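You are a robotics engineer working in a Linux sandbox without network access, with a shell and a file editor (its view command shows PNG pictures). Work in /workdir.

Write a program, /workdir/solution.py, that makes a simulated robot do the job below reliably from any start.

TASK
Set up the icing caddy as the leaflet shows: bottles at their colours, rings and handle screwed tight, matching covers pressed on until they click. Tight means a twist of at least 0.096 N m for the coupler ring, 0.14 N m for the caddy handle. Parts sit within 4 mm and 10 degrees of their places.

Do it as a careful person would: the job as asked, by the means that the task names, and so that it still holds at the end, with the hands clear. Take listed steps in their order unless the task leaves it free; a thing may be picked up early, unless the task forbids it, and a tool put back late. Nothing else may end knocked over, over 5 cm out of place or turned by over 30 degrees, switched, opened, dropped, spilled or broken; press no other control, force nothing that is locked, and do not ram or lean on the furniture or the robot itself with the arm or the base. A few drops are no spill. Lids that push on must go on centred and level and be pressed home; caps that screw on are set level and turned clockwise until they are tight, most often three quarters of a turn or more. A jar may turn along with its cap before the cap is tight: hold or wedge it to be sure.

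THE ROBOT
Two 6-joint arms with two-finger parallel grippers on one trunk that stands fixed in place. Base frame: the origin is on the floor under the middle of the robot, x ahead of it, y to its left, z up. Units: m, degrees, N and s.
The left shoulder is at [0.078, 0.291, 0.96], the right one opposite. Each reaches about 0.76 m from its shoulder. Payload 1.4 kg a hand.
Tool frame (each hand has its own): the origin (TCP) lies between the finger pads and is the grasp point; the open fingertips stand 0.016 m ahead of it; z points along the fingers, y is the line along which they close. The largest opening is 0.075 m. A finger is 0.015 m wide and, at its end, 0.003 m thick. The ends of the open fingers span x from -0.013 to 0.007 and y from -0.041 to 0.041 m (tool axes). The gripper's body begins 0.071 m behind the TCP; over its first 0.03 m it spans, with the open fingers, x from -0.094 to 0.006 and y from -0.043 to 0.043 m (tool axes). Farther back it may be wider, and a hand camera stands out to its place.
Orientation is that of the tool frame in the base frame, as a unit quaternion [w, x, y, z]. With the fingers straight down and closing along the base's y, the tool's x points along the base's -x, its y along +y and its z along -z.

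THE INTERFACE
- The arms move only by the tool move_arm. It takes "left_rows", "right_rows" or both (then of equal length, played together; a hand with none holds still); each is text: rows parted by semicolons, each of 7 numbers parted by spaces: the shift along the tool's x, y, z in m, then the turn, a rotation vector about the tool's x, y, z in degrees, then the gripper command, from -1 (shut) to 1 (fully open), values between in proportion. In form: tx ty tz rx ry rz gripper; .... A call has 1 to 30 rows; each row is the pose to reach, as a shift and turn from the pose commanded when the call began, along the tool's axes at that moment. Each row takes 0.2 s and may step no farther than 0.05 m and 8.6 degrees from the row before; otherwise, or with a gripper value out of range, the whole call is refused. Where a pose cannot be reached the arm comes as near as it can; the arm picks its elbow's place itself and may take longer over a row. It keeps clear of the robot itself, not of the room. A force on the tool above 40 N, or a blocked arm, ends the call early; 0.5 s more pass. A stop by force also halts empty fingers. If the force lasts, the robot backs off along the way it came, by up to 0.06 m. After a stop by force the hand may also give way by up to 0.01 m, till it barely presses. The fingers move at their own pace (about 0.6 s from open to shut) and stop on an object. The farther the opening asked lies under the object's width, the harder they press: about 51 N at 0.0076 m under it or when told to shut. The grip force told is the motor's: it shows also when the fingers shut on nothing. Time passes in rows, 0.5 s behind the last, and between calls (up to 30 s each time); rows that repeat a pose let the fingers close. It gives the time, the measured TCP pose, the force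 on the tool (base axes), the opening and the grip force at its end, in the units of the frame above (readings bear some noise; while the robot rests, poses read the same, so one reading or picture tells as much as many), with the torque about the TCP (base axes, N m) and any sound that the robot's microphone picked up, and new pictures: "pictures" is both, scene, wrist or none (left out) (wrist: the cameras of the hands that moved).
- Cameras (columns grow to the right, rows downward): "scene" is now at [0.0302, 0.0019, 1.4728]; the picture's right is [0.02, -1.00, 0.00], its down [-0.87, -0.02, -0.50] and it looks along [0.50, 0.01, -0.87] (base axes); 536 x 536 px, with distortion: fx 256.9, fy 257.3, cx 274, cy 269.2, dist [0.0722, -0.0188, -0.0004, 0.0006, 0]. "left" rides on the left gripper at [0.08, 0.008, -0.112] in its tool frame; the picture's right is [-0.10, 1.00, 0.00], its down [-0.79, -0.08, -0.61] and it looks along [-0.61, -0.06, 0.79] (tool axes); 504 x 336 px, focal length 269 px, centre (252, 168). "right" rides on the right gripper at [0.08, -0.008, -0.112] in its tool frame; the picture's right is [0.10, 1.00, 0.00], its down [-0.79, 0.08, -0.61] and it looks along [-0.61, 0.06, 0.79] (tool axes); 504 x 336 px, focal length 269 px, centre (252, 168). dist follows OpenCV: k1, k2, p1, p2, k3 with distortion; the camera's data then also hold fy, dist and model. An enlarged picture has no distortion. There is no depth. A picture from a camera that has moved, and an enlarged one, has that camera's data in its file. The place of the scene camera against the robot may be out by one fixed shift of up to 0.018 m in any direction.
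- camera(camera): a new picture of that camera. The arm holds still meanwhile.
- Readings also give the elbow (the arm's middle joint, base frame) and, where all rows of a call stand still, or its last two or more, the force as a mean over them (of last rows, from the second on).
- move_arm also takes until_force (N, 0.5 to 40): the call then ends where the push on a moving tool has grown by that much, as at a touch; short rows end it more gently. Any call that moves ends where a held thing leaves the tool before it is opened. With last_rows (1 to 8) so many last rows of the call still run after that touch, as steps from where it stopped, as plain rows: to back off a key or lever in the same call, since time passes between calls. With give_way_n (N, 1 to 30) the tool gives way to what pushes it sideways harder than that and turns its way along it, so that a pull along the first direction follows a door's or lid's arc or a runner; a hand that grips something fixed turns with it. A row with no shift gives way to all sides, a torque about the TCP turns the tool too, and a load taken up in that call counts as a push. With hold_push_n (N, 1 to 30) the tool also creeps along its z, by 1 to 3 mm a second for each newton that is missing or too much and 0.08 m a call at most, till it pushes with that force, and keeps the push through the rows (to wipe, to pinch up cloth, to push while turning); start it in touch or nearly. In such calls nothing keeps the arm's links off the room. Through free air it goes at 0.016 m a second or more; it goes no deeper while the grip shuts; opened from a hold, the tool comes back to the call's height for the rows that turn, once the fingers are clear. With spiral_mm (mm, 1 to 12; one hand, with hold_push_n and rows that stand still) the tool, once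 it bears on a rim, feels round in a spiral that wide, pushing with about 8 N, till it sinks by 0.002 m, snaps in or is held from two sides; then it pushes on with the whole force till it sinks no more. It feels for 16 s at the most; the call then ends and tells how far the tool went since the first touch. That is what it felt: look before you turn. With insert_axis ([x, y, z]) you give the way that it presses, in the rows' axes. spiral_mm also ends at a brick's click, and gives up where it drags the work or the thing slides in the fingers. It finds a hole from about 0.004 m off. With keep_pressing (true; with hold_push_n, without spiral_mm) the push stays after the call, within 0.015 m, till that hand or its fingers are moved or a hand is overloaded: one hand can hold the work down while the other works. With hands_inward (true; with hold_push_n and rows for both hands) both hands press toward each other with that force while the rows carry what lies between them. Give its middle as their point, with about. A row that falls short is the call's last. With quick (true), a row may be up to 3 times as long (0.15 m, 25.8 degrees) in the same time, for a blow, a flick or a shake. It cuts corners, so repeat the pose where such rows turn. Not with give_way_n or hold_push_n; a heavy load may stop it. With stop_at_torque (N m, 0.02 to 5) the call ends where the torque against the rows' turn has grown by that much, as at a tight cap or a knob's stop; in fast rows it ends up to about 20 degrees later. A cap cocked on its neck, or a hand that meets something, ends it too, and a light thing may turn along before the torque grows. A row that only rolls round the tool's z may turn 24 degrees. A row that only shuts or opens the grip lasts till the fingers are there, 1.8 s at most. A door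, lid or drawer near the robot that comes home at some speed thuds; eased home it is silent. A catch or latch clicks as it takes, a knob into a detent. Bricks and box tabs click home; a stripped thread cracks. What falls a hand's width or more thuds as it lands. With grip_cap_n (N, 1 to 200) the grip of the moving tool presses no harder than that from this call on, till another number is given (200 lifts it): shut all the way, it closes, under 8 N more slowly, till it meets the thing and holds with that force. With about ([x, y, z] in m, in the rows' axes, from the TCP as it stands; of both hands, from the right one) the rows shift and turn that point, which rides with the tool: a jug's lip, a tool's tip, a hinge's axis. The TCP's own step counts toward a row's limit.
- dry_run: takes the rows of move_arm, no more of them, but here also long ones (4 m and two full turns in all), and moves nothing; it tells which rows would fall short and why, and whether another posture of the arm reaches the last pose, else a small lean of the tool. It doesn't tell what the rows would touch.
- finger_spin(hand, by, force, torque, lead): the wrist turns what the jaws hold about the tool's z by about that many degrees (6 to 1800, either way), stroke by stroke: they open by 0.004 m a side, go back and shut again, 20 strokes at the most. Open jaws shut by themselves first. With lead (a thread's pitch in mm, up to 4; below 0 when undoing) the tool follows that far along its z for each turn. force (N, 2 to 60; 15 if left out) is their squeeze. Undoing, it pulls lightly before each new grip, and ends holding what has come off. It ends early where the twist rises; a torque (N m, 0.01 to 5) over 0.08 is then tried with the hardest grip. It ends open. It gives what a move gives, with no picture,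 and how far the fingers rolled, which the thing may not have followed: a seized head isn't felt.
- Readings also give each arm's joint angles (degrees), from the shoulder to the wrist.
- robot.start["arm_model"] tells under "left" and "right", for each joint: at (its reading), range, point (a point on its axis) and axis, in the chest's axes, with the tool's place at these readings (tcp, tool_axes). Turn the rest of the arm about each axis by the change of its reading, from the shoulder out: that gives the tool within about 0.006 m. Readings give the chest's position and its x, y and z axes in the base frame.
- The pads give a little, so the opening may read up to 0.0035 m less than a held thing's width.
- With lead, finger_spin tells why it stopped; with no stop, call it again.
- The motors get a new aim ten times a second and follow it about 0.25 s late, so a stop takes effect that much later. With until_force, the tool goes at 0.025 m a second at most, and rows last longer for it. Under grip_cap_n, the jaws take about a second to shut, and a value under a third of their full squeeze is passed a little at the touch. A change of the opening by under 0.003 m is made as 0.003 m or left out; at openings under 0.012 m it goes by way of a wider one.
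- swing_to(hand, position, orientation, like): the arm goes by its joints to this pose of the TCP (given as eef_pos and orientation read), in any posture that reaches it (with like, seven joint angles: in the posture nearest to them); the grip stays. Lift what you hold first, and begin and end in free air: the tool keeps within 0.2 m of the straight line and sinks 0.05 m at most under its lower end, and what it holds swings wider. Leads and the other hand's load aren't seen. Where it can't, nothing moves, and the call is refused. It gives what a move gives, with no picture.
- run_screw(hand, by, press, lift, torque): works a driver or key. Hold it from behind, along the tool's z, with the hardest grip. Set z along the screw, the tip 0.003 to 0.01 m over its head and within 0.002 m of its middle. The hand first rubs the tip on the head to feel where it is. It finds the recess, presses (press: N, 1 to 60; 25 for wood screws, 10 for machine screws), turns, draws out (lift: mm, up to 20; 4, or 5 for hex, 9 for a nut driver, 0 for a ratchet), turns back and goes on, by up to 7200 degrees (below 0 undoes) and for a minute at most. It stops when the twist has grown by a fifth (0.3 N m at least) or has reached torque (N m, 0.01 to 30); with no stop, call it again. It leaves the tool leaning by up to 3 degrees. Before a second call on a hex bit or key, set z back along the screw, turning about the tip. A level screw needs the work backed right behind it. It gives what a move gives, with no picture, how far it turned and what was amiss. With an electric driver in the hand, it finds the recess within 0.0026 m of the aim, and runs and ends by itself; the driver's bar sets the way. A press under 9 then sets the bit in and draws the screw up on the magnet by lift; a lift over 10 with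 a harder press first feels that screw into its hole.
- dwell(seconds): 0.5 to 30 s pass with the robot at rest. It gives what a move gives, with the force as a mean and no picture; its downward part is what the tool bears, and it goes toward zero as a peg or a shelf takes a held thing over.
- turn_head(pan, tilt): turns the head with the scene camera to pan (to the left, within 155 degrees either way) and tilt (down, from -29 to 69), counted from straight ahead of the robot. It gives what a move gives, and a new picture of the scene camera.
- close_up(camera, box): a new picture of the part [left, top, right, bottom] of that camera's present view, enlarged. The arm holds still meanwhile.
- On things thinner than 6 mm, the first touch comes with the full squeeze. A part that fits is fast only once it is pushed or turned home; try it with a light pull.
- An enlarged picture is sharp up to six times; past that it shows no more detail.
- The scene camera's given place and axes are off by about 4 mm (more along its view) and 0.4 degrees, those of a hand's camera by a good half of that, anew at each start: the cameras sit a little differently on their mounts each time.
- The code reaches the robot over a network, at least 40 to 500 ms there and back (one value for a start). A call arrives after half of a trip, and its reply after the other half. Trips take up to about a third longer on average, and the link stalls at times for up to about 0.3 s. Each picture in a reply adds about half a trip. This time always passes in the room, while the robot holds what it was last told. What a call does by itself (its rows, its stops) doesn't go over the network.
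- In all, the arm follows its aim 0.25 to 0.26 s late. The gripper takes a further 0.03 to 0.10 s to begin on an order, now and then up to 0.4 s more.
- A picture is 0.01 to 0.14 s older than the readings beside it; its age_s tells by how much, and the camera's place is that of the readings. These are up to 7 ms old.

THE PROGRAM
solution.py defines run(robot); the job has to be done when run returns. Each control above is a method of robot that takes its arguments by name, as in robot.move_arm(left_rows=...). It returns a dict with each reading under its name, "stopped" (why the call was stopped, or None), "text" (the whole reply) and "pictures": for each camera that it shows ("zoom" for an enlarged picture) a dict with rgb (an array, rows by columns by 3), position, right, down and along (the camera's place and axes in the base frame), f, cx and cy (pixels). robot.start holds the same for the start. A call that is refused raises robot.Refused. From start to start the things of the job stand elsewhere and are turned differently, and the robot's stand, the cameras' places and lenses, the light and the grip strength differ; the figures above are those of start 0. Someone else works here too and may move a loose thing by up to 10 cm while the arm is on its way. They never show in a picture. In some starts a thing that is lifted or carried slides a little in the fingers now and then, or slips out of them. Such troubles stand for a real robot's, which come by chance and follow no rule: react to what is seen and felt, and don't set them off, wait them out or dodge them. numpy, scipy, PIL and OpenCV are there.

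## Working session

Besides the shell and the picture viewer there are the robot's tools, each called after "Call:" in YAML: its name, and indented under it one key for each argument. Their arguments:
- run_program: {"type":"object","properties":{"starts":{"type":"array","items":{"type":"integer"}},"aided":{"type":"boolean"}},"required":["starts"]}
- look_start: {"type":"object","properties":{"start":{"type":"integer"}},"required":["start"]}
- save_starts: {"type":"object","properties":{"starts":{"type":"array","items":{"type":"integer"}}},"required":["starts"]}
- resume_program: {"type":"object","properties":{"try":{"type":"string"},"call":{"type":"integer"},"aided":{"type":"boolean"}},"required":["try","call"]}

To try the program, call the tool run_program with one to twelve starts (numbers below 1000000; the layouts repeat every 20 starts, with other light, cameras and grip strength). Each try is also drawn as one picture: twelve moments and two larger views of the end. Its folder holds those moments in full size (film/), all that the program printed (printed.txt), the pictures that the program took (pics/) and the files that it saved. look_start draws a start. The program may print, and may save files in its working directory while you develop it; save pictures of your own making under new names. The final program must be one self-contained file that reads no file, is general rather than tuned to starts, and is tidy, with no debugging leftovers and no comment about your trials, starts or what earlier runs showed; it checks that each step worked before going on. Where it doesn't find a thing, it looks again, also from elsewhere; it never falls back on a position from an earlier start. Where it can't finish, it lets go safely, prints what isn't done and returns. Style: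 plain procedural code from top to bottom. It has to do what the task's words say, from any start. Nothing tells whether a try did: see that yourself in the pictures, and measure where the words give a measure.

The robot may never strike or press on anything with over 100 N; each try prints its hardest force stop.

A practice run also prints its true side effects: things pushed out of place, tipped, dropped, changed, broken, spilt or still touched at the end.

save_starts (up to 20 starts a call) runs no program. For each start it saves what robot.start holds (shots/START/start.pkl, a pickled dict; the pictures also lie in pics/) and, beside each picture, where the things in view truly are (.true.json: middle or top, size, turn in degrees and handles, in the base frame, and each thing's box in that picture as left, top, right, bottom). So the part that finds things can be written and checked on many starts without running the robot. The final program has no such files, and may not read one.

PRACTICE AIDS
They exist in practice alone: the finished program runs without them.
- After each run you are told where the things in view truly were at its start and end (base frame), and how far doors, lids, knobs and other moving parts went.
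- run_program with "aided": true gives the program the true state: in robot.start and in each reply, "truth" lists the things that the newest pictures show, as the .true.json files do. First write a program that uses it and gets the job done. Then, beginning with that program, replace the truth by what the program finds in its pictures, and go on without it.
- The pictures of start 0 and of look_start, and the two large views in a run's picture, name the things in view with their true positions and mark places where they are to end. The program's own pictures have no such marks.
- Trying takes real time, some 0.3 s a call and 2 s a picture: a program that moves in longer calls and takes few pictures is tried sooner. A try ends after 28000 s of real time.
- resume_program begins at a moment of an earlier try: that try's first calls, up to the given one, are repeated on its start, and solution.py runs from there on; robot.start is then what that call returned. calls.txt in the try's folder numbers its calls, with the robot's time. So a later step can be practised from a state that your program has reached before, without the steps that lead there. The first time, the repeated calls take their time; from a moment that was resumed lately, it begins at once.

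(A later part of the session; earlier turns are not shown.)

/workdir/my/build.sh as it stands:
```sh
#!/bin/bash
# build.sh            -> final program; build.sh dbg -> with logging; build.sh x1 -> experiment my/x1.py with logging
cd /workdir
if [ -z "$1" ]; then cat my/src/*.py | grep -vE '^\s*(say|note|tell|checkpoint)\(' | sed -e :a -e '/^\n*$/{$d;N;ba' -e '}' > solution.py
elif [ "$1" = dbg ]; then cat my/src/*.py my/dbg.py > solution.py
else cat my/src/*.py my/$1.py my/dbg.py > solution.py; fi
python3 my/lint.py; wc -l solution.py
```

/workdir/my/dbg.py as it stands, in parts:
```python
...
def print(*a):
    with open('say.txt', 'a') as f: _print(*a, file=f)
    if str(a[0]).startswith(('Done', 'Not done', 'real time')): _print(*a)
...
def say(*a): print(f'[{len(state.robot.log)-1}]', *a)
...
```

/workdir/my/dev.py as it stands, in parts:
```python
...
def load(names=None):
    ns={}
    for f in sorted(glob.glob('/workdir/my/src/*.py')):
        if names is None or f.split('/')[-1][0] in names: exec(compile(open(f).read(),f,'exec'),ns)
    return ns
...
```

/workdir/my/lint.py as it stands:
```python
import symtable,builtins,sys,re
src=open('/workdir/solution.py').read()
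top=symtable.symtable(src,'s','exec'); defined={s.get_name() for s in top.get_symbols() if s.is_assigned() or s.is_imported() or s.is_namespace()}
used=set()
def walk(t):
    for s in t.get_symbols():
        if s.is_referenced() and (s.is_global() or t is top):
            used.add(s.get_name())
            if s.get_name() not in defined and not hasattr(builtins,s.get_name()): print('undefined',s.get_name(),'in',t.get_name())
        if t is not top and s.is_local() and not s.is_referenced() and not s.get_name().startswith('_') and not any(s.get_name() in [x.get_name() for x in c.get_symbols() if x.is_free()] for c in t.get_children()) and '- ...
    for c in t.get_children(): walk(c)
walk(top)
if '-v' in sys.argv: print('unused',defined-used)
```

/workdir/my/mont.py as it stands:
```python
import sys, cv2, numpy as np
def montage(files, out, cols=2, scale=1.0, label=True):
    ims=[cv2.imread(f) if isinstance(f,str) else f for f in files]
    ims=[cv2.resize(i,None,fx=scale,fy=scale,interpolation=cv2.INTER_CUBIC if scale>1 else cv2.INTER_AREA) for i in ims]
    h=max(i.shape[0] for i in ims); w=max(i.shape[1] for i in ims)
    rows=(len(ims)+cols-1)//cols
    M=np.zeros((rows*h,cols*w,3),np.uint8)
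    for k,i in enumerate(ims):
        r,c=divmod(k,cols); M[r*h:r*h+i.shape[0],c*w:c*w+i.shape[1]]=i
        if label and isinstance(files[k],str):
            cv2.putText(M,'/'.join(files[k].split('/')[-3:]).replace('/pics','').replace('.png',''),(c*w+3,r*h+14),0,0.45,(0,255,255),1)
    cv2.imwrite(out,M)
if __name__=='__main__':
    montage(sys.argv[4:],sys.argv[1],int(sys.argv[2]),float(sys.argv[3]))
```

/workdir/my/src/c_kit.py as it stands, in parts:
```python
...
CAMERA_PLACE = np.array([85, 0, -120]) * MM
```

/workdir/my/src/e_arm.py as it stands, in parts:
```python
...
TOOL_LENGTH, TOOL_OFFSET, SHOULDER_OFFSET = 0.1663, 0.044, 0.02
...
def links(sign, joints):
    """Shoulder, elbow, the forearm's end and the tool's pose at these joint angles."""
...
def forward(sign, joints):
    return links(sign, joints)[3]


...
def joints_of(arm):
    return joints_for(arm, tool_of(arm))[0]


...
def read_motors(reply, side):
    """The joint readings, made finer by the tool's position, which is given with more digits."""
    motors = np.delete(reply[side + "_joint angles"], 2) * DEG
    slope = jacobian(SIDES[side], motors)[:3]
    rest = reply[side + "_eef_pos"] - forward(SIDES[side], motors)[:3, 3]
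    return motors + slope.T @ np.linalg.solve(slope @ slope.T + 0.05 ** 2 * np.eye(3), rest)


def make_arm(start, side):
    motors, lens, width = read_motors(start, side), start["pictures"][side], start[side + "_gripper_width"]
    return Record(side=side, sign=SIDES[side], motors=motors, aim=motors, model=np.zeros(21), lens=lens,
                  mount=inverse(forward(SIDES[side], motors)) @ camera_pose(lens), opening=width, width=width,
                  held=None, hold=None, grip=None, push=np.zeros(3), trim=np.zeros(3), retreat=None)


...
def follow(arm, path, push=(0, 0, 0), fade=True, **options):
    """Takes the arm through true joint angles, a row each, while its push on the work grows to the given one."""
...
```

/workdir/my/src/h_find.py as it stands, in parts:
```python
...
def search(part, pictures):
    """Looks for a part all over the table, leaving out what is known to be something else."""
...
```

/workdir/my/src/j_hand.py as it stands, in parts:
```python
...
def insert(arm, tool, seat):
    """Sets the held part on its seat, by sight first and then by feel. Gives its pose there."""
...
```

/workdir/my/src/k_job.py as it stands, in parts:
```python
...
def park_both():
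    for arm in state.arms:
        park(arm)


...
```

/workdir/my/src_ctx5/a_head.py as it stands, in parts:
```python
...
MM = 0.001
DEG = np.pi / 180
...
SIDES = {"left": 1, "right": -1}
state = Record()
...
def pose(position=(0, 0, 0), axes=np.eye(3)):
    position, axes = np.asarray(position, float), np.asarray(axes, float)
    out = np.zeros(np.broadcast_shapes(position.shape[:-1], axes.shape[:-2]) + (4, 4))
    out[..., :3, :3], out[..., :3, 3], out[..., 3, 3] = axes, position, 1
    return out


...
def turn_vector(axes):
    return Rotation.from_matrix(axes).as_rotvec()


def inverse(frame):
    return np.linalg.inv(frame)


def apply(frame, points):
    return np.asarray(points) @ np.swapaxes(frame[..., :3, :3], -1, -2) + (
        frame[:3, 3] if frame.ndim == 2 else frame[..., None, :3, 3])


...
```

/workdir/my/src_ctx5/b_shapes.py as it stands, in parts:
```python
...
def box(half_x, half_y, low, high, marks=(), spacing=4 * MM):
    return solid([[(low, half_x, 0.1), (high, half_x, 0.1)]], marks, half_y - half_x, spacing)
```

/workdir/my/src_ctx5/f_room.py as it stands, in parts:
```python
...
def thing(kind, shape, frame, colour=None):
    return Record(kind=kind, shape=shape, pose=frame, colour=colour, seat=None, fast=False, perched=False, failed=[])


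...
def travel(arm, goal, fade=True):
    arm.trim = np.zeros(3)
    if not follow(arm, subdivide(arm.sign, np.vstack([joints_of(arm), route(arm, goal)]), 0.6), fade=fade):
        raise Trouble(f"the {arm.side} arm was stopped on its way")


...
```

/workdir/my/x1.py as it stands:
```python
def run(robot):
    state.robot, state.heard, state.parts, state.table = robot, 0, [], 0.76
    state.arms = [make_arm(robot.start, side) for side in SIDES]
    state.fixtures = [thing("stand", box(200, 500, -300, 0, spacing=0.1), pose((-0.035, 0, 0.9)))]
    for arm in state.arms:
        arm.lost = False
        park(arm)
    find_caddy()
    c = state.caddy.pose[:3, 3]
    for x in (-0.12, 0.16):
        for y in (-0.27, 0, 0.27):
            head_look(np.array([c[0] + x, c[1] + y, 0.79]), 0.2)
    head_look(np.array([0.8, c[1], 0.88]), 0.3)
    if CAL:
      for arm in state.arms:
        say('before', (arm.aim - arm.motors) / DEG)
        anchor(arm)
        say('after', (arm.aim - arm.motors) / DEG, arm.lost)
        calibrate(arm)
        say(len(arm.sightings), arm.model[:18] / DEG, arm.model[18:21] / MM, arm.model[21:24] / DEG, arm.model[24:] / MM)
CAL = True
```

```bash
cd /workdir && cat my/src/b_shapes.py my/src/d_vision.py; cat my/lite.py my/t_mv.py my/t_sync.py my/resume.py; ls runs | tail -20
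```

```text
# ---------------------------------------------------------------- shapes

def sections(rows, count, stretch):
    """Cross-sections (height, half width[, corner radius]) in mm, as rings of points."""
    angle = (np.arange(count) + 0.5) * 2 * np.pi / count
    cos, sin = np.cos(angle), np.sin(angle)
    rings = []
    for row in rows:
        height, half, corner = row[0], row[1], row[-1]
        rings.append(np.column_stack([np.sign(cos) * (half - corner) + corner * cos,
                                      np.sign(sin) * (half - corner + stretch) + corner * sin,
                                      np.full(count, height)]))
    return np.array(rings) * MM


def strokes(start, end, first, second, sharp, spacing):
    """Samples of straight edges: point, direction, the normals of the two faces, sharpness."""
    length = norm(end - start)
    count = np.maximum(np.round(length / spacing), 1).astype(int)
    edge = np.repeat(np.arange(len(start)), count)
    share = (np.arange(len(edge)) - (np.cumsum(count) - count)[edge] + 0.5) / count[edge]
    table = np.column_stack([start, unit(end - start), first, second, sharp])[edge]
    table[:, :3] += (end - start)[edge] * share[:, None]
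    return table[length[edge] > 0.2 * MM]


def loft_edges(rows, stretch, spacing):
    rings = sections(rows, 12 if rows[0][-1] < 1 < rows[0][1] else 40 if rows[0][1] > 6 else 20, stretch)
    following = np.roll(rings, -1, axis=1)
    faces = unit(np.cross(following[1:] - rings[:-1], rings[1:] - following[:-1]))
    caps = np.concatenate([np.broadcast_to(-UP, faces[:1].shape), faces, np.broadcast_to(UP, faces[:1].shape)])
    tables = []
    for edge in ((rings, following, caps[:-1], caps[1:]),
                 (rings[:-1], rings[1:], np.roll(faces, 1, axis=1), faces)):
        start, end, first, second = (part.reshape(-1, 3) for part in edge)
        tables.append(strokes(start, end, first, second, (first * second).sum(1) < 0.6, spacing))
    return np.vstack(tables)


def mark(height, facing, half, corner=None, centre=(0, 0), stretch=0, spacing=2 * MM):
    """An outline on a level face: the rim of a hole or of a label."""
    count = 4 if corner == 0 else max(16, 4 * int(half * 0.8))
    ring = sections([(height, half, half if corner is None else corner)], count, stretch)[0]
    ring += np.array([*centre, 0]) * MM
    normal = np.tile(UP * facing, (count, 1))
    return strokes(ring, np.roll(ring, -1, axis=0), normal, normal, np.ones(count), spacing)


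def hull_planes(points):
    planes = ConvexHull(points).equations
    return planes[np.unique(planes.round(4), axis=0, return_index=True)[1]]


def solid(lofts, marks=(), stretch=0, spacing=2 * MM):
    """A shape made of convex lofts: edges for the cameras, planes and skin points for clearance."""
    edges = np.vstack([loft_edges(rows, stretch, spacing) for rows in lofts] + list(marks))
    pieces = [sections(rows, 12, stretch).reshape(-1, 3) for rows in lofts]
    skin = edges[np.unique(np.round(edges[:, :3] / (9 * MM)), axis=0, return_index=True)[1], :3]
    low, high = edges[:, 2].min(), edges[:, 2].max()
    middle = np.array([0, 0, (low + high) / 2])
    return Record(edges=edges, pieces=pieces, hulls=[hull_planes(piece) for piece in pieces], skin=skin,
                  corners=np.vstack(pieces), height=high, middle=middle, size=norm(edges[:, :3] - middle).max())


def box(half_x, half_y, low, high, marks=(), spacing=4 * MM):
    return solid([[(low, half_x, 0.1), (high, half_x, 0.1)]], marks, half_y - half_x, spacing)


# ---------------------------------------------------------------- pictures and edge fitting

def project(picture, points):
    local = (points - picture.pose[:3, 3]) @ picture.pose[:3, :3]
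    return local[..., :2] / np.maximum(local[..., 2:], 1e-3) * picture.f + picture.centre


def inside(picture, pixels, border=3):
    height, width = picture.lab.shape[:2]
    return (pixels > border).all(-1) & (pixels < [width - border, height - border]).all(-1)


def sample(image, pixels):
    grid = pixels.reshape(-1, pixels.shape[-2], 2).astype(np.float32) - 0.5
    values = cv2.remap(image, grid, None, cv2.INTER_LINEAR, borderMode=cv2.BORDER_REPLICATE)
    return values.reshape(pixels.shape[:-1] + image.shape[2:])


def make_picture(data, frame, camera, blockers):
    rgb = cv2.GaussianBlur(data["rgb"].astype(np.float32) / 255, (0, 0), 0.7)
    return Record(rgb=rgb, lab=cv2.cvtColor(rgb, cv2.COLOR_RGB2Lab), pose=frame, f=data["f"],
                  centre=np.array([data["cx"], data["cy"]]), camera=camera, blockers=blockers)


def placed(hulls, frame):
    return [planes @ inverse(frame) for planes in hulls]


def hidden(hulls, eye, points, slack=0.4 * MM):
    """Which points lie behind or in one of the convex hulls, seen from the eye."""
    out = np.zeros(len(points), bool)
    for planes in hulls:
        far = points @ planes[:, :3].T + planes[:, 3] + slack
        near = planes[:, :3] @ eye + planes[:, 3] + slack
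        share = near / (near - far + 1e-12)
        enter = np.where(near > 0, share, 0).max(1)
        leave = np.where(far > 0, share, 1).min(1)
        out |= (enter < leave) & ~((near > 0) & (far > 0)).any(1)
    return out


def outline(shape, frame, eye):
    """The edge samples of a shape that face the eye, in the shape's frame."""
    eye = apply(inverse(frame), eye)
    edges = shape.edges
    first, second = (((eye - edges[:, :3]) * edges[:, k:k + 3]).sum(1) > 0 for k in (6, 9))
    edges = edges[(first != second) | (first & (edges[:, 12] > 0))]
    return edges[~hidden(shape.hulls, eye, edges[:, :3])]


def visible_edges(picture, shape, frame, others):
    """Points of the outline that the picture shows, with their pixels and the normals there."""
    eye = picture.pose[:3, 3]
    edges = outline(shape, frame, eye)
    points = apply(frame, edges[:, :3])
    pixels = project(picture, points)
    along = project(picture, points + edges[:, 3:6] @ frame[:3, :3].T * MM) - pixels
    keep = inside(picture, pixels) & (norm(along) > 0.25 * picture.f * MM / norm(points - eye))
    keep[keep] = ~hidden(picture.blockers + list(others), eye, points[keep], -0.3 * MM)
    cells = np.round(pixels[keep] * norm(points[0] - eye) / picture.f / (1.5 * MM)) @ [1, 1j]
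    keep = np.flatnonzero(keep)[np.unique(cells, return_index=True)[1]]
    return edges[keep, :3], pixels[keep], unit(along[keep])[:, ::-1] * [1, -1]


def find_edges(picture, pixels, normals, reach):
    """Along each normal, the offset in pixels to the likeliest colour edge, and that edge's strength."""
    steps = np.arange(-np.ceil(reach) - 1, np.ceil(reach) + 1.1, 0.5)
    lines = pixels[:, None] + steps[:, None] * normals[:, None]
    across = normals[:, None, ::-1] * [1, -1]
    profile = sum(sample(picture.lab, lines + k * across) for k in (-1.5, 0, 1.5)) / 3
    slope = norm(profile[:, 2:] - profile[:, :-2])
    before, here, after = slope[:, :-2], slope[:, 1:-1], slope[:, 2:]
    merit = ((here >= before) & (here > after)) * here / (here + 3) * np.exp(-0.5 * (steps[2:-2] / reach) ** 2)
    row, best = np.arange(len(pixels)), merit.argmax(1)
    before, here, after = before[row, best], here[row, best], after[row, best]
    offset = steps[2:-2][best] + 0.25 * (before - after) / np.minimum(before - 2 * here + after, -1e-6)
    return np.clip(offset, -reach - 1, reach + 1), np.where(merit[row, best] > 0, here, 0)


def edge_terms(picture, shape, frame, pivot, reach, others):
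    """Normal equations for a shift of the shape and a turn about the pivot, and how well its edges lie."""
    local, pixels, normals = visible_edges(picture, shape, frame, others)
    if len(local) < 6:
        return np.zeros((6, 6)), np.zeros(6), np.zeros(0)
    points = apply(frame, local)
    depth = (points - picture.pose[:3, 3]) @ picture.pose[:3, 2]
    scale = picture.f / np.median(depth)
    reach = max(reach * scale, 1.5)
    offset, strength = find_edges(picture, pixels, normals, reach)
    slant = -((pixels - picture.centre) * normals).sum(1)
    push = np.column_stack([normals * picture.f, slant]) / depth[:, None] @ picture.pose[:3, :3].T
    rows = np.column_stack([push, np.cross(points - pivot, push)])
    trust = np.clip((strength - 0.5) / 1.5, 0, 1)
    spread = max(reach / 3, 0.5)
    weight = trust / (1 + (offset / spread) ** 2) / (2 * spread) ** 2
    support = strength / (strength + 1.5) * np.exp(-0.5 * (offset / max(0.5 * MM * scale, 0.7)) ** 2)
    return rows.T @ (rows * weight[:, None]), rows.T @ (offset * weight), support


def doubt(shift, tilt, axes=np.eye(3)):
    """Covariance of a pose from standard deviations in mm and degrees along the given axes."""
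    deviation = np.r_[np.broadcast_to(shift, 3) * MM, np.broadcast_to(tilt, 3) * DEG]
    basis = np.kron(np.eye(2), axes)
    return basis @ np.diag(deviation ** 2) @ basis.T


def fit(pictures, shape, frame, prior, reach=4 * MM, others=(), pivot=None, start=None):
    """Moves the shape from the expected frame, within the prior, till its edges lie on those in the pictures."""
    pivot = apply(frame, shape.middle) if pivot is None else pivot
    anchor = apply(inverse(frame), pivot)
    stiffness = np.linalg.inv(prior)
    current = frame if start is None else start
    while True:
        centre = apply(current, anchor)
        change = np.r_[centre - pivot, turn_vector(current[:3, :3] @ frame[:3, :3].T)]
        terms = [edge_terms(picture, shape, current, centre, reach, others) for picture in pictures]
        information = sum(term[0] for term in terms)
        if reach < 0.45 * MM:
            break
        step = np.linalg.solve(information + stiffness, sum(term[1] for term in terms) - stiffness @ change)
        current = shifted(turned(current, step[3:], centre), step[:3])
        reach *= 0.75
    support = np.concatenate([term[2] for term in terms])
    return Record(pose=current, pivot=centre, information=information, count=len(support),
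                  support=support.sum() / (len(support) + 3), doubt=np.linalg.inv(information + stiffness))


def onto_level(picture, pixels, height):
    """Where the rays through the pixels meet a level plane."""
    rays = np.concatenate([(pixels - picture.centre) / picture.f, np.ones_like(pixels[..., :1])], -1)
    rays = rays @ picture.pose[:3, :3].T
    return picture.pose[:3, 3] + rays * (height - picture.pose[2, 3]) / np.minimum(rays[..., 2:], -1e-3)


def edge_field(picture, blur):
    """Edge directions at twice their angle, so that light to dark and dark to light count alike."""
    gx, gy = (cv2.Sobel(picture.lab, cv2.CV_32F, *order, scale=1 / 8) for order in ((1, 0), (0, 1)))
    field = np.dstack([(gx * gx - gy * gy).sum(2), 2 * (gx * gy).sum(2)])
    return cv2.GaussianBlur(field / ((gx * gx + gy * gy).sum(2, keepdims=True) + 1.5 ** 2), (0, 0), blur)


def scan(picture, field, shape, frame, radius, others=()):
    """Slides the shape's outline over the picture: how well it lies at best, and the frame shifted there."""
    pixels, normals = visible_edges(picture, shape, frame, others)[1:]
    if len(pixels) < 12:
        return 0.0, frame
    corner = pixels.min(0).astype(int)
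    column, row = (pixels - corner).astype(int).T
    stamp = np.zeros((row.max() + 1, column.max() + 1, 2), np.float32)
    np.add.at(stamp, (row, column), np.column_stack([normals[:, 0] ** 2 - normals[:, 1] ** 2, 2 * normals.prod(1)]))
    middle = apply(frame, shape.middle)
    slide = int(radius * picture.f / norm(middle - picture.pose[:3, 3])) + 1
    crop = np.float32([[1, 0, slide - corner[0]], [0, 1, slide - corner[1]]])
    window = cv2.warpAffine(field, crop, (stamp.shape[1] + 2 * slide, stamp.shape[0] + 2 * slide), None, cv2.INTER_NEAREST)
    _, score, _, peak = cv2.minMaxLoc(cv2.matchTemplate(window, stamp, cv2.TM_CCORR))
    found = onto_level(picture, project(picture, middle) + np.array(peak) - slide, middle[2])
    return score / (len(pixels) + 5), shifted(frame, found - middle)


def best_scans(picture, shape, frames, radius, count, blur=1.5, others=()):
    field = edge_field(picture, blur)
    results = sorted((scan(picture, field, shape, frame, radius, others) for frame in frames), key=lambda r: -r[0])
    return [frame for _, frame in results[:count]]

import pickle,os,re,numpy as np
def lite(run):
    p=f'/workdir/runs/{run}/lite.pkl'
    if not os.path.exists(p):
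        L=pickle.load(open(f'/workdir/runs/{run}/log.pkl','rb'))
        for n,k,r in L:
            for v in r.get('pictures',{}).values(): v['rgb']=None
        pickle.dump(L,open(p,'wb'))
    return pickle.load(open(p,'rb'))
def lines(run): return open(f'/workdir/runs/{run}/say.txt').read().split('\n')
def nums(s): return np.array([float(x) for x in re.findall(r'-?\d+\.?\d*(?:e-?\d+)?',s)])
import sys; sys.path.insert(0,'/workdir/my')
from dev import *
from lite import lite
np.set_printoptions(precision=1,suppress=True,linewidth=200)
ns=load(); run=sys.argv[1]; L=lite(run); idx=set()
for a in sys.argv[2:]:
    a=list(map(int,a.split('-'))); idx|=set(range(a[0],a[-1]+1))
for m in moves(ns,L[:max(idx)+1]):
    if m['i'] in idx:
        s=ns['SIDES'][m['side']]; r=m['r']
        print(m['i'],m['side'][0],len(m['aims']),'aim',np.degrees(m['aims'][-1]),'lag',np.degrees(m['q1']-m['aims'][-1]),'tcp',np.array(r[m['side']+'_eef_pos'])*1e3,'F',r[m['side']+'_contact_force'],'w',round(r[m['side']+'_gripper_width']*1e3),'STOP' if m['stop'] else '')
import sys; sys.path.insert(0,'/workdir/my')
from dev import *
from lite import lite
np.set_printoptions(precision=1,suppress=True,linewidth=200)
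ns=load()
for run in sys.argv[1:]:
    L=lite(run); M=moves(ns,L)
    for side in ('left','right'):
        seg=[]; s=ns['SIDES'][side]
        def flush(label):
            if len(seg)>2: print('  ',run[4:],side,label,len(seg),np.median(seg,axis=0))
            seg.clear()
        for m in M:
            if m['side']!=side: continue
            if m['stop']:
                flush(f'..{m["i"]}')
                if not m['r']['stopped']:
                    T=ns['forward'](s,m['q1']); print('OUT',m['i'],side,np.degrees(m['q1']),'tcp',T[:3,3]*1e3,'cam',ns['apply'](T,ns['CAMERA_PLACE'])*1e3,'end',ns['links'](s,m['q1'])[2]*1e3)
            elif len(m['aims'])>13 and L[min(m['i']+1,len(L)-1)][0]=='close_up' and m['grip']>-.9:
                E=np.linalg.inv(ns['forward'](s,m['aims'][-1]))@ns['forward'](s,m['q1']); seg.append(np.r_[E[:3,3]*1e3,np.degrees(ns['turn_vector'](E[:3,:3]))])
        flush('end')
# resume.py RUN N [RUN N ...] : appends the checkpoints to solution.py (chosen by the robot's time)
import sys,pickle,zlib,base64,re,numpy as np
out={}
for run,n in zip(sys.argv[1::2],map(int,sys.argv[2::2])):
    d=pickle.load(open(f'/workdir/runs/{run}/ck/{n}.pkl','rb'))
    t=int(re.search(rf'CHECKPOINT {n} .* t (\d+)',open(f'/workdir/runs/{run}/say.txt').read())[1])
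    out[t]=(n,base64.b64encode(zlib.compress(pickle.dumps(d))))
open('/workdir/solution.py','a').write(f'\nRESUMES = {out!r}\n')
020_start7
021_start7
022_start7
023_start7
024_start7
025_start7
026_start1
026_start10
027_start0
027_start10
027_start12
027_start14
027_start15
027_start18
027_start2
027_start3
027_start6
027_start7
027_start8
027_start9
```

```bash
cd /workdir && cp -r my/src my/src_ctx6 && ls my/x*.py && cat > my/x20.py <<'E'

def rows_text(arm, aims):
    steps = inverse(forward(arm.sign, arm.aim)) @ forward(arm.sign, aims)
    rows = np.column_stack([steps[:, :3, 3], turn_vector(steps[:, :3, :3]) / DEG, np.ones(len(aims))])
    return ";".join(" ".join(f"{value:.5f}" for value in row) for row in rows)

def offset(arm, label):
    follow(arm, joints_of(arm)[None])
    E = inverse(forward(arm.sign, arm.aim)) @ forward(arm.sign, arm.motors)
    say(label, arm.side, E[:3, 3] / MM, turn_vector(E[:3, :3]) / DEG, (arm.motors - arm.aim) / DEG)

def sync(arm):
    tool = forward(arm.sign, arm.motors)
    r = state.robot.swing_to(hand=arm.side, position=list(tool[:3, 3]), orientation=list(np.roll(Rotation.from_matrix(tool[:3, :3]).as_quat(), 1)), like=list(np.insert(arm.motors, 2, 0) / DEG))
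    arm.aim = arm.motors
    arm.motors = read_motors(r, arm.side)
    say('swing', r['t'], (arm.motors - arm.aim) / DEG, r['text'][:100])

def experiment(robot):
    state.robot, state.clicks, state.slipped, state.table = robot, 0, None, 0.76
    state.parts, state.misses, state.white = [], [], {}
    state.arms = [make_arm(robot.start, side) for side in SIDES]
    state.fixtures = [thing("stand", box(215, 500, -300, 0, spacing=0.1), pose((-0.035, 0, 0.91)))]
    for arm in state.arms:
        for k in range(2): offset(arm, 'start')
        sync(arm)
        for k in range(3): offset(arm, 'synced')
    park_both()
    for arm in state.arms:
        for k in range(2): offset(arm, 'parked')
    arm = state.arms[0]
    out = []
    random = np.random.default_rng(0)
    for arm in state.arms:
        k = 0
        while k < (330 if arm.side == 'left' else 70):
            q = random.uniform([0, -35, 40, -40, 25, -110], [0, 45, 143, 85, 155, 110]) * DEG
            aims = q + np.outer(np.linspace(10, 97, 30), np.eye(6)[0]) * DEG
            T = forward(arm.sign, q)
            if T[2, 3] < 0.77 or T[2, 2] > -0.1 or T[2, 3] > 1.25: continue
            k += 1
            try: r = robot.dry_run(**{arm.side + '_rows': rows_text(arm, aims)})
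            except robot.Refused as e: r = {'text': 'REFUSED ' + str(e)}
            out.append((arm.side, aims, r['text']))
            if k < 4: say(q / DEG, r)
    pickle.dump(out, open('out.pkl', 'wb'))
    arm = state.arms[0]
    q = np.array([30, -10, 110, 50, 90, 0]) * DEG
    travel(arm, q)
    offset(arm, 'before')
    try: travel(arm, q + np.eye(6)[0] * 60 * DEG)
    except Trouble as e: say(e)
    sync(arm)
    travel(arm, q)
    for k in range(3): offset(arm, 'after')
E
my/build.sh x20
```

```text
my/x1.py
my/x2.py
my/x3.py
my/x4.py
my/x5.py
1853 solution.py
```

Call:
run_program:
  starts: [0]
  aided: true

```text
start 0: the program ran to its end; ended at 150 s after 426 calls; force stops 0; side effects: none; picture: runs/028_start0/film.png
truly, at the start (base frame, m): red icing bottle middle [0.289, 0.105, 0.774], turned -170.0 degrees; icing tip middle [0.4, -0.177, 0.785], turned 156.0 degrees; yellow icing bottle middle [0.53, 0.21, 0.821], turned -90.0 degrees; icing tip middle [0.638, -0.114, 0.773], turned 88.0 degrees; green icing bottle middle [0.53, 0.13, 0.821], turned -90.0 degrees; icing tip middle [0.321, -0.237, 0.773], turned 104.0 degrees; blue icing bottle middle [0.335, 0.194, 0.809], turned 139.0 degrees; icing tip middle [0.32, -0.324, 0.773], turned 49.0 degrees; coupler ring middle [0.485, -0.15, 0.774], turned -90.0 degrees; red tip cover middle [0.602, -0.302, 0.781], turned 0.0 degrees; coupler ring middle [0.494, -0.2, 0.774], turned 175.0 degrees; yellow tip cover middle [0.586, -0.16, 0.781], turned 103.0 degrees; coupler ring middle [0.485, -0.27, 0.774], turned -90.0 degrees; green tip cover middle [0.555, -0.33, 0.786], turned -90.0 degrees; coupler ring middle [0.485, -0.33, 0.774], turned -90.0 degrees;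 blue tip cover middle [0.687, -0.223, 0.769], turned 177.0 degrees
truly, at the end (base frame, m): red icing bottle middle [0.289, 0.105, 0.774], turned -170.0 degrees; icing tip middle [0.4, -0.177, 0.785], turned 156.0 degrees; yellow icing bottle middle [0.53, 0.21, 0.821], turned -90.0 degrees; icing tip middle [0.638, -0.114, 0.773], turned 88.0 degrees; green icing bottle middle [0.53, 0.13, 0.821], turned -90.0 degrees; icing tip middle [0.321, -0.237, 0.773], turned 104.0 degrees; blue icing bottle middle [0.335, 0.194, 0.809], turned 139.0 degrees; icing tip middle [0.32, -0.324, 0.773], turned 49.0 degrees; coupler ring middle [0.485, -0.15, 0.774], turned -90.0 degrees; red tip cover middle [0.602, -0.302, 0.781], turned 0.0 degrees; coupler ring middle [0.494, -0.2, 0.774], turned 175.0 degrees; yellow tip cover middle [0.586, -0.16, 0.781], turned 103.0 degrees; coupler ring middle [0.485, -0.27, 0.774], turned -90.0 degrees; green tip cover middle [0.555, -0.33, 0.786], turned -90.0 degrees; coupler ring middle [0.485, -0.33, 0.774], turned -90.0 degrees; blue tip cover middle [0.687, -0.223, 0.769], turned 177.0 degrees
real time 195 robot 194 calls 427 sim 150.2
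```

```bash
cd /workdir && cut -c1-700 runs/028_start0/say.txt; python3 -c "
import pickle
o=pickle.load(open('runs/028_start0/out.pkl','rb'))
import collections,re
c=collections.Counter(re.sub(r'[-\d.]+','#',t)[:400] for s,a,t in o)
for k,v in c.most_common(14): print(v,k)
"
```

```text
[1] start left [-0.09 -0.3   0.4 ] [-0.13  0.01 -0.11] [ 0.08  0.1  -0.02 -0.01  0.11  0.2 ]
[2] start left [-0.69 -0.4  -0.1 ] [-0.02  0.02 -0.22] [-0.02  0.19 -0.24  0.08  0.01  0.2 ]
[3] swing 7.8 [0. 0. 0. 0. 0. 0.] t: 7.8
left_eef_pos: [0.2972, 0.156, 0.9924]
left_orientation: [0.004, -0.003, 1.0, 0.004]
left_cont
[4] synced left [ 1.4  -0.2   0.78] [-0.2   0.15  0.01] [ 0.2  -0.05  0.27  0.01  0.1   0.2 ]
[5] synced left [-1.09 -0.21  0.6 ] [-0.03 -0.17 -0.01] [-0.01  0.11 -0.02 -0.22  0.1   0.  ]
[6] synced left [ 0.3  -0.01  0.5 ] [-0.03  0.06 -0.09] [ 0.01 -0.01  0.13 -0.06 -0.01  0.1 ]
[7] start right [0.21 0.31 1.1 ] [-0.24  0.19  0.38] [-0.08  0.17  0.09  0.02 -0.11  0.3 ]
[8] start right [0.3  0.51 0.8 ] [-0.04  0.13  0.14] [ 0.05 -0.01  0.22 -0.07  0.03  0.2 ]
[9] swing 26.1 [ 0.03  0.02  0.01 -0.01  0.08  0.  ] t: 26.1
left_eef_pos: [0.2965, 0.1555, 0.9903]
left_orientation: [0.003, -0.003, 1.0, 0.007]
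left_co
[10] synced right [ 1.21  0.29 -0.1 ] [-0.15  0.11  0.23] [-0.14 -0.08  0.09  0.17 -0.07  0.09]
  [11] STOP None ['right hand out of reach, approached as far as the arm can']
[11] synced right [0. 0. 0.] [-0. -0.  0.] [0. 0. 0. 0. 0. 0.]
  [12] STOP None ['right hand out of reach, approached as far as the arm can']
[12] synced right [0. 0. 0.] [0. 0. 0.] [0. 0. 0. 0. 0. 0.]
[15] parked left [0.   0.13 0.63] [ 0.02  0.1  -0.03] [-0.06  0.12 -0.04  0.02 -0.06 -0.01]
[16] parked left [0.35 0.14 0.2 ] [ 0.06  0.04 -0.09] [-0.12 -0.04  0.11 -0.03 -0.15  0.01]
[17] parked right [ 2.83 -0.45 -1.87] [-0.11  0.58  0.32] [-0.32 -0.13 -0.11  0.82 -0.35  0.11]
[18] parked right [ 0.73 -1.23 -2.28] [-0.14  0.28  0.29] [-0.6   0.06 -0.57  0.79 -0.6  -0.1 ]
[19] [   0.     23.36   95.99   76.88  131.06 -109.4 ] {'stopped': None, 'text': 'left hand would fall short: row 7, 8, 9, 10, 11, 12, 13, 14, 15, 16, 17, 18, 19, 20, 21, 22, 23, 24, 25, 26, 27, 28, 29, 30 (row 7: joint 6 at its end (1 is at the shoulder); short by 0.006 m and 97.0 degrees; another posture of the arm reaches the last pose)', 'left hand would fall short': 'row 7, 8, 9, 10, 11, 12, 13, 14, 15, 16, 17, 18, 19, 20, 21, 22, 23, 24, 25, 26, 27, 28, 29, 30 (row 7: joint 6 at its end (1 is at the shoulder); short by 0.006 m and 97.0 degrees; another posture of the arm reaches the last pose)', 'truth': [{'name': 'red icing bottle', 'centre': [0.289, 0.105, 0.774], 'size': [0.041, 0.0
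[20] [  0.    -4.31 142.71  82.6  114.12  33.1 ] {'stopped': None, 'text': 'left hand would fall short: row 1, 2, 3, 4, 5, 6, 7, 8, 9, 10, 11, 12, 13, 14, 15, 16, 17, 18, 19, 20, 21, 22, 23, 24, 25, 26, 27, 28, 29, 30 (row 1: joint 4 at its end (1 is at the shoulder); short by 0.172 m and 39.0 degrees; no clear posture reaches the last pose from here)', 'left hand would fall short': 'row 1, 2, 3, 4, 5, 6, 7, 8, 9, 10, 11, 12, 13, 14, 15, 16, 17, 18, 19, 20, 21, 22, 23, 24, 25, 26, 27, 28, 29, 30 (row 1: joint 4 at its end (1 is at the shoulder); short by 0.172 m and 39.0 degrees; no clear posture reaches the last pose from here)', 'truth': [{'name': 'red icing bottle', 'centre': [0.289, 0.10
[21] [ 0.   -7.97 80.34 71.28 54.53 27.1 ] {'stopped': None, 'text': "left hand would fall short: row 24, 25, 26, 27, 28, 29, 30 (row 24: the arm would meet the robot's body; short by 0.015 m and 3.0 degrees; no clear posture reaches the last pose from here)", 'left hand would fall short': "row 24, 25, 26, 27, 28, 29, 30 (row 24: the arm would meet the robot's body; short by 0.015 m and 3.0 degrees; no clear posture reaches the last pose from here)", 'truth': [{'name': 'red icing bottle', 'centre': [0.289, 0.105, 0.774], 'size': [0.041, 0.041, 0.111], 'yaw': -170.0, 'tilt': 90, 'foot_top_z': [0.754, 0.795]}, {'name': 'icing tip', 'centre': [0.4, -0.177, 0.785], 'size': [0.027, 0.027, 0.038],
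[349] [  0.    36.22  43.03  80.94 108.42  71.66] {'stopped': None, 'text': 'right hand would fall short: row 27, 28, 29, 30 (row 27: the arm would meet the other arm; short by 0.009 m and 1.0 degrees; no clear posture reaches the last pose from here; it does with the tool turned by [5.0, 13.0, 7.0] degrees about the base axes)', 'right hand would fall short': 'row 27, 28, 29, 30 (row 27: the arm would meet the other arm; short by 0.009 m and 1.0 degrees; no clear posture reaches the last pose from here; it does with the tool turned by [5.0, 13.0, 7.0] degrees about the base axes)', 'truth': [{'name': 'red icing bottle', 'centre': [0.289, 0.105, 0.774], 'size': [0.041, 0.041, 0.111], 'yaw': 
[350] [  0.    37.08 109.34 -32.29  41.01 104.17] {'stopped': None, 'text': 'right hand would fall short: row 21, 22, 23, 24, 25, 26, 27, 28, 29, 30 (row 21: the arm would meet the other arm; short by 0.007 m and 1.0 degrees; another posture of the arm reaches the last pose)', 'right hand would fall short': 'row 21, 22, 23, 24, 25, 26, 27, 28, 29, 30 (row 21: the arm would meet the other arm; short by 0.007 m and 1.0 degrees; another posture of the arm reaches the last pose)', 'truth': [{'name': 'red icing bottle', 'centre': [0.289, 0.105, 0.774], 'size': [0.041, 0.041, 0.111], 'yaw': -170.0, 'tilt': 90, 'foot_top_z': [0.754, 0.795]}, {'name': 'icing tip', 'centre': [0.4, -0.177, 0.785], 'si
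[351] [  0.    32.45 117.12  56.29 126.15 -89.96] {'stopped': None, 'text': 'right hand would fall short: row 13, 14, 15, 16, 17, 18, 19, 20, 21, 22, 23, 24, 25, 26, 27, 28, 29, 30 (row 13: joint 6 at its end (1 is at the shoulder); short by 0.007 m and 121.0 degrees; no clear posture reaches the last pose from here)', 'right hand would fall short': 'row 13, 14, 15, 16, 17, 18, 19, 20, 21, 22, 23, 24, 25, 26, 27, 28, 29, 30 (row 13: joint 6 at its end (1 is at the shoulder); short by 0.007 m and 121.0 degrees; no clear posture reaches the last pose from here)', 'truth': [{'name': 'red icing bottle', 'centre': [0.289, 0.105, 0.774], 'size': [0.041, 0.041, 0.111], 'yaw': -170.0, 'tilt': 90, 'f
[420] before left [0.07 0.04 0.31] [-0.09  0.16  0.06] [ 0.06  0.16 -0.11  0.12  0.12 -0.01]
[422] swing 134.1 [ 0.05 -0.01  0.01  0.02  0.03 -0.01] t: 134.1
left_eef_pos: [0.0595, -0.0074, 1.005]
left_orientation: [0.181, 0.684, 0.683, -0.182]
left
[424] after left [-0.49 -0.28  0.17] [0.05 0.18 0.14] [ 0.05  0.27 -0.31  0.21 -0.03 -0.09]
[425] after left [ 1.85 -0.4   0.68] [-0.07  0.22  0.03] [ 0.13 -0.1   0.36 -0.04  0.14  0.09]
[426] after left [0.96 0.07 1.17] [-0.01  0.23 -0.01] [-0.01  0.13  0.16 -0.06  0.01 -0.  ]
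real time 195 robot 194 calls 427 sim 150.2
85 every row is in reach
30 left hand would fall short: row # (row #: the arm would meet the robot's body; short by # m and # degrees; no clear posture reaches the last pose from here; it does with the tool turned by [#, #, #] degrees about the base axes)
17 left hand would fall short: row #, #, #, #, #, #, # (row #: the arm would meet the robot's body; short by # m and # degrees; no clear posture reaches the last pose from here)
10 left hand would fall short: row #, #, #, #, #, # (row #: the arm would meet the robot's body; short by # m and # degrees; no clear posture reaches the last pose from here)
10 left hand would fall short: row #, # (row #: the arm would meet the robot's body; short by # m and # degrees; no clear posture reaches the last pose from here; it does with the tool turned by [#, #, #] degrees about the base axes)
9 left hand would fall short: row #, #, #, #, #, #, #, #, # (row #: the arm would meet the robot's body; short by # m and # degrees; no clear posture reaches the last pose from here)
7 left hand would fall short: row #, #, #, #, #, #, #, #, #, #, #, #, #, #, #, #, #, #, #, #, #, #, #, #, #, #, #, #, #, # (row #: joint # at its end (# is at the shoulder); short by # m and # degrees; no clear posture reaches the last pose from here)
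6 left hand would fall short: row #, #, #, # (row #: the arm would meet the robot's body; short by # m and # degrees; no clear posture reaches the last pose from here)
6 left hand would fall short: row #, #, #, # (row #: the arm would meet the other arm; short by # m and # degrees; no clear posture reaches the last pose from here; it does with the tool turned by [#, #, #] degrees about the base axes)
6 left hand would fall short: row #, #, #, #, # (row #: the arm would meet the robot's body; short by # m and # degrees; no clear posture reaches the last pose from here)
6 left hand would fall short: row #, #, #, #, #, #, #, # (row #: the arm would meet the robot's body; short by # m and # degrees; no clear posture reaches the last pose from here)
6 left hand would fall short: row #, #, #, #, #, #, #, #, #, #, # (row #: the arm would meet the robot's body; short by # m and # degrees; no clear posture reaches the last pose from here)
6 right hand would fall short: row # (row #: the arm would meet the robot's body; short by # m and # degrees; no clear posture reaches the last pose from here; it does with the tool turned by [#, #, #] degrees about the base axes)
5 left hand would fall short: row #, #, #, #, #, #, #, # (row #: the arm would meet the other arm; short by # m and # degrees; no clear posture reaches the last pose from here)
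```

```bash
cd /workdir && cat > my/t_body.py <<'E'
import sys; sys.path.insert(0,'/workdir/my')
from dev import *
import re
np.set_printoptions(precision=0,suppress=True,linewidth=220)
ns=load(); globals().update({k:ns[k] for k in ('links','apply','CAMERA_PLACE','SIDES','TOOL_LENGTH','TOOL_OFFSET')})
o=pickle.load(open('runs/028_start0/out.pkl','rb'))
B={'body':[], 'other':[]}; OK=[]
for side,aims,t in o:
    m=re.search(r'\(row (\d+): ([^;]*)',t)
    k=int(m[1])-1 if m else 30
    OK+=list(aims[:k])
    if m and k>0 and ('body' in m[2] or 'other' in m[2]): B['body' if 'body' in m[2] else 'other'].append((aims[k]+aims[k-1])/2)
    elif m and k==0 and 'joint' not in m[2]: print('first',np.degrees(aims[0]),m[2])
def pts(q):
    s,e,end,T=links(1,q); w=apply(T,np.array([[-TOOL_OFFSET,0,-TOOL_LENGTH],CAMERA_PLACE,[0,0,0]]))
    return e,end,w[...,0,:],w[...,1,:],w[...,2,:]
for kind in B:
    print(kind,len(B[kind]))
    for q in sorted(B[kind],key=lambda q:q[0])[::(4 if kind=='body' else 4)]: print(np.degrees(q),*[p*1e3 for p in pts(q)])
pickle.dump((B,OK),open('tmp/body.pkl','wb'))
E
python3 my/t_body.py
```

```text
first [ 10.  43. 132.  63.  87. -59.] the arm would meet the robot's body
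first [ 10.  42. 127.  62.  87.  52.] the arm would meet the robot's body
first [ 10.  -6. 137.  67. 138.  39.] the arm would meet the robot's body
first [ 10.  32. 136.  50.  92.  54.] the arm would meet the robot's body
first [ 10.  33. 127.  64.  88.  13.] the arm would meet the robot's body
body 202
[ 12.  28. 135.  73. 130. -39.] [ 202.  271. 1193.] [328. 245. 976.] [268. 258. 934.] [ 244.  356. 1026.] [185. 404. 901.]
[ 36.  30. 112.  67.  69. -31.] [ 183.  213. 1190.] [ 344.   97. 1034.] [315. 118. 969.] [236. 230. 964.] [201. 152. 845.]
[ 42.  44. 102.  73.  71. -50.] [ 212.  166. 1151.] [352.  42. 982.] [317.  73. 924.] [285. 206. 919.] [206. 142. 812.]
[ 45.  -4. 133.  59. 102.  35.] [  60.  300. 1223.] [ 223.  140. 1116.] [ 216.  147. 1043.] [ 91. 182. 998.] [180. 196. 881.]
[54. 38. 98. 32. 50.  6.] [ 168.  154. 1169.] [ 296.  -18. 1035.] [305. -31. 963.] [202.  42. 909.] [207. -83. 832.]
[ 54.  36. 132.  56. 140. -43.] [ 164.  160. 1174.] [229.  72. 946.] [198. 114. 893.] [248. 201. 986.] [268. 266. 856.]
[  56.  -16.  113.   19.   29. -100.] [  30.  346. 1213.] [ 168.  137. 1245.] [ 205.   81. 1214.] [ 294.  -16. 1178.] [ 162.  -80. 1170.]
[  60.   -3.  124.   72.   54. -103.] [  64.  294. 1224.] [ 186.   87. 1146.] [ 177.  102. 1074.] [242. 139. 959.] [109.  95. 916.]
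[  63.   -6.  113.   62.   43. -101.] [  56.  307. 1222.] [ 172.   84. 1207.] [ 179.   72. 1134.] [ 247.   53. 1017.] [113.  -3. 994.]
[ 66.  33. 110.   6. 100.  14.] [ 127.  153. 1183.] [ 209.  -27. 1025.] [225. -62. 962.] [171.   1. 853.] [ 262. -100.  799.]
[ 66.  19. 133.  18. 118. -71.] [ 103.  205. 1210.] [ 173.   52. 1022.] [178.  41. 949.] [277. 135. 957.] [285.  81. 820.]
[ 68.  44. 124. -25. 135. -53.] [ 134.  111. 1150.] [174.   9. 923.] [191. -31. 863.] [257.  88. 850.] [336. -10. 773.]
[68. 32. 89. 39. 64. 26.] [ 119.  150. 1183.] [ 207.  -74. 1106.] [ 216.  -97. 1037.] [113. -26. 982.] [ 136. -139.  891.]
[ 72. -23.  86.  60.  55. -99.] [  34.  379. 1203.] [  95.  196. 1366.] [ 114.  138. 1326.] [ 221.   64. 1282.] [ 102.  -13. 1244.]
[72. 39. 90. 10. 30. -8.] [ 119.  125. 1166.] [ 191.  -93. 1060.] [ 207. -139. 1005.] [154. -81. 892.] [  80. -207.  910.]
[72. 35. 94. -0. 35. 14.] [ 115.  136. 1176.] [ 187.  -79. 1067.] [ 205. -134. 1020.] [127. -78. 922.] [  84. -218.  932.]
[ 72.  34. 106.  55. 128.  -1.] [ 113.  142. 1180.] [ 178.  -52. 1033.] [172. -34. 961.] [157. 102. 959.] [244.  70. 845.]
[ 74.  31. 106. -13.  42. -82.] [ 102.  150. 1187.] [ 158.  -53. 1047.] [ 174. -112. 1006.] [ 249. -190.  922.] [ 114. -249.  922.]
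[ 74.  28. 109.  -6.  50. -90.] [  98.  161. 1193.] [ 155.  -41. 1054.] [ 170.  -95. 1005.] [ 260. -163.  928.] [ 130. -228.  904.]
[ 74.  -4. 110.  53.  39. -84.] [  61.  297. 1223.] [ 128.   54. 1211.] [ 135.   29. 1142.] [ 189.    8. 1017.] [  51.  -42. 1010.]
[ 78.   3. 129.  48.  63.  59.] [  67.  267. 1224.] [ 115.   50. 1104.] [ 116.   49. 1030.] [ -16.   89. 1038.] [  5.  48. 898.]
[ 78.  13. 128.  18. 133.   5.] [  77.  223. 1217.] [ 120.   28. 1064.] [126.   3. 995.] [125. 111. 911.] [234.  24. 863.]
[ 78.  14. 124.  33.  51. 103.] [  79.  216. 1216.] [ 124.   13. 1074.] [ 126.    1. 1001.] [   7.  -49. 1047.] [ -2. -55. 901.]
[ 78.  30. 104.  36. 134. -64.] [  93.  150. 1188.] [ 140.  -62. 1061.] [143. -75. 988.] [ 242.   13. 1023.] [282. -41. 893.]
[ 78.  10. 131.  46. 112. -80.] [  74.  235. 1220.] [ 118.   40. 1067.] [116.  48. 993.] [ 243.   98. 1000.] [210.  93. 857.]
[80. 25. 91. 65. 25. 37.] [  82.  169. 1199.] [ 123.  -74. 1144.] [ 122.  -71. 1070.] [  31.   17. 1123.] [ -43.  -62. 1023.]
[ 80. -34. 104.  34.  39.  20.] [  39.  427. 1178.] [  73.  223. 1321.] [  85.  152. 1304.] [  16.  175. 1188.] [ -39.   50. 1242.]
[ 80.  -0. 122.  16.  29. -30.] [  63.  281. 1224.] [ 103.   45. 1146.] [ 111.   -4. 1090.] [ 97.  25. 957.] [-15. -64. 990.]
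[ 84.  12. 139.  50. 152.  16.] [  68.  226. 1218.] [  88.   55. 1034.] [ 85.  80. 965.] [ 94. 217. 957.] [218. 166. 897.]
[ 84.  20.  91.  63.  48. -70.] [  72.  191. 1208.] [ 101.  -58. 1179.] [ 102.  -66. 1106.] [158. -30. 986.] [ 23. -79. 953.]
[ 84.   7. 108.  41.  56.  -7.] [  66.  246. 1222.] [  94.    1. 1173.] [  98.  -29. 1105.] [  75.   66. 1009.] [ 13. -57. 958.]
[84.  8. 99. 68. 70. 13.] [  66.  244. 1221.] [  95.   -6. 1207.] [  96.  -12. 1133.] [  39.  105. 1090.] [ 27.  10. 977.]
[  86.   18.  133.   -9.  154. -102.] [  66.  197. 1211.] [  77.   27. 1025.] [ 79. -18. 966.] [ 174.   24. 1057.] [249. -36. 945.]
[ 86. -24. 139.  47.  71. 102.] [  55.  387. 1201.] [  70.  140. 1151.] [  71.  118. 1081.] [ -62.   84. 1086.] [-20.  61. 947.]
[ 86.  -5.  93.  30. 101.  68.] [  60.  301. 1223.] [  75.   59. 1292.] [  79.   -6. 1257.] [ -28.  -49. 1181.] [  78. -149. 1161.]
[ 86.   2. 106.  24.  54. -73.] [  62.  272. 1224.] [  77.   21. 1206.] [  80.  -34. 1157.] [ 157.  -87. 1056.] [  25. -149. 1041.]
[ 90.  -5.  92.  42.  69. -55.] [  60.  302. 1223.] [  62.   60. 1294.] [  63.    3. 1247.] [ 145.  -14. 1139.] [  37. -112. 1122.]
[ 90. -23.  93.  81.  57. -68.] [  59.  381. 1204.] [  61.  169. 1341.] [  61.  134. 1276.] [ 137.  128. 1161.] [   6.   71. 1126.]
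[ 90. -19. 124.  57.  76. -14.] [  59.  364. 1210.] [  62.  112. 1202.] [  62.   90. 1131.] [  80.  194. 1044.] [ 32.  82. 962.]
[ 92. -34. 136.   0. 135. 102.] [  66.  427. 1179.] [  55.  175. 1187.] [  51.  103. 1171.] [ -11.  -19. 1171.] [ 131.  -48. 1149.]
[ 92.   2. 129.  -9.  49.  33.] [  59.  270. 1224.] [  49.   46. 1108.] [  46.  -17. 1069.] [-35.  55. 984.] [-85. -84. 980.]
[ 96.  11.  60.  61.  89. 108.] [  53.  229. 1219.] [  33.   16. 1353.] [  27.  -38. 1303.] [-102.  -84. 1302.] [ -31. -164. 1201.]
[ 96.   4. 113.  -0. 141. -52.] [  56.  263. 1223.] [  33.   18. 1166.] [  26.  -48. 1134.] [ 133.   22. 1083.] [ 171. -120. 1074.]
[ 96.  12. 108.  17.  39. -45.] [  53.  224. 1218.] [  30.  -16. 1146.] [  25.  -66. 1091.] [ 46. -69. 956.] [ -90. -120.  975.]
[ 96.   3. 114.  76. 135. 104.] [  57.  264. 1224.] [  33.   20. 1164.] [  35.   37. 1092.] [-21.  41. 966.] [124.  53. 946.]
[ 96.   5.  77.  71. 138. -26.] [  56.  258. 1223.] [  34.   25. 1317.] [  30.   -8. 1251.] [ 112.   93. 1208.] [ 166.  -30. 1147.]
[ 96. -12. 141. -10.  89.  -9.] [  63.  334. 1218.] [  41.  108. 1109.] [  35.   44. 1072.] [ 57.  65. 938.] [ 28. -79. 952.]
[ 96.   5. 114.   0.  70. -26.] [  56.  259. 1223.] [  33.   16. 1160.] [  26.  -49. 1125.] [ 63. -53. 993.] [ -25. -169. 1013.]
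[ 96.  13. 118. -17.  57. -64.] [  52.  220. 1217.] [  31.   -3. 1102.] [  24.  -70. 1072.] [  89. -148.  979.] [ -47. -203.  990.]
[ 96.  14. 115. -21.  56. -21.] [  52.  217. 1216.] [  30.  -10. 1108.] [  23.  -80. 1086.] [  33. -105.  951.] [ -68. -199. 1002.]
[ 96.  13.  87.  13. 143. -58.] [  52.  220. 1217.] [  28.  -30. 1235.] [  22.  -98. 1205.] [ 132.  -26. 1167.] [ 171. -167. 1157.]
other 63
[68. 22. 67. 26. 27. 76.] [ 103.  191. 1206.] [ 192.  -35. 1273.] [ 217.  -98. 1242.] [  91.  -44. 1251.] [  71. -186. 1217.]
[ 68.  39.  95. -23.  37.  -4.] [ 129.  126. 1164.] [ 208.  -76. 1035.] [ 233. -140. 1008.] [ 198. -137.  875.] [ 140. -261.  929.]
[ 74.  27.  92. -17.  63.  16.] [  97.  166. 1195.] [ 162.  -69. 1131.] [ 182. -139. 1117.] [ 131. -154.  990.] [ 135. -289. 1047.]
[ 74.  36.  69.  23.  38. -79.] [ 107.  132. 1174.] [ 174. -111. 1168.] [ 190. -168. 1122.] [ 252. -240. 1023.] [ 115. -294. 1032.]
[78. 39. 67. 27. 83. 95.] [ 100.  119. 1166.] [ 155. -127. 1154.] [ 166. -180. 1103.] [  42. -236. 1091.] [ 128. -309.  996.]
[ 78.  44.  71.  18.  96. -46.] [ 104.  101. 1149.] [ 158. -141. 1101.] [ 170. -195. 1051.] [ 258. -141.  960.] [ 239. -281.  919.]
[ 80.  33.  70.  34.  71. -86.] [  87.  140. 1182.] [ 128. -109. 1186.] [ 137. -159. 1132.] [ 250. -193. 1063.] [ 143. -275. 1005.]
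[ 84.  33.  58.  19. 101.  59.] [  79.  136. 1181.] [ 107. -109. 1233.] [ 114. -177. 1207.] [  19. -227. 1121.] [ 125. -328. 1124.]
[ 84.   8. 104.  -5.  89.  75.] [  67.  243. 1221.] [  95.   -5. 1186.] [ 103.  -76. 1165.] [ -19. -121. 1121.] [  74. -235. 1106.]
[ 86.  14. 103.   8.  99. 107.] [  65.  216. 1216.] [  80.  -29. 1159.] [  84.  -90. 1117.] [ -27. -170. 1111.] [  76. -238. 1030.]
[  86.   21.   96.   15.  110. -107.] [  67.  184. 1206.] [  82.  -61. 1145.] [  85. -115. 1095.] [ 218. -133. 1122.] [ 189. -222. 1009.]
[ 86.  23.  76.  30. 105.  80.] [  67.  178. 1203.] [  83.  -73. 1224.] [  86. -130. 1178.] [ -21. -184. 1111.] [  97. -258. 1063.]
[ 86.  18.  76.  28.  63. -48.] [  66.  199. 1211.] [  81.  -49. 1254.] [  85. -112. 1215.] [ 151. -134. 1097.] [  47. -238. 1104.]
[ 86.  33.  49.  73.  43. -10.] [  70.  135. 1180.] [  84.  -99. 1273.] [  86. -130. 1206.] [  62.  -35. 1110.] [ -29. -146. 1080.]
[90. 40. 45. 82. 84. 77.] [  62.  111. 1163.] [  64. -127. 1247.] [  64. -144. 1175.] [ -66. -124. 1136.] [   4. -173. 1016.]
[ 92.  27.  90.  13. 139. -91.] [  54.  158. 1194.] [  43.  -87. 1134.] [  41. -143. 1086.] [ 162.  -98. 1131.] [ 192. -208. 1038.]
```

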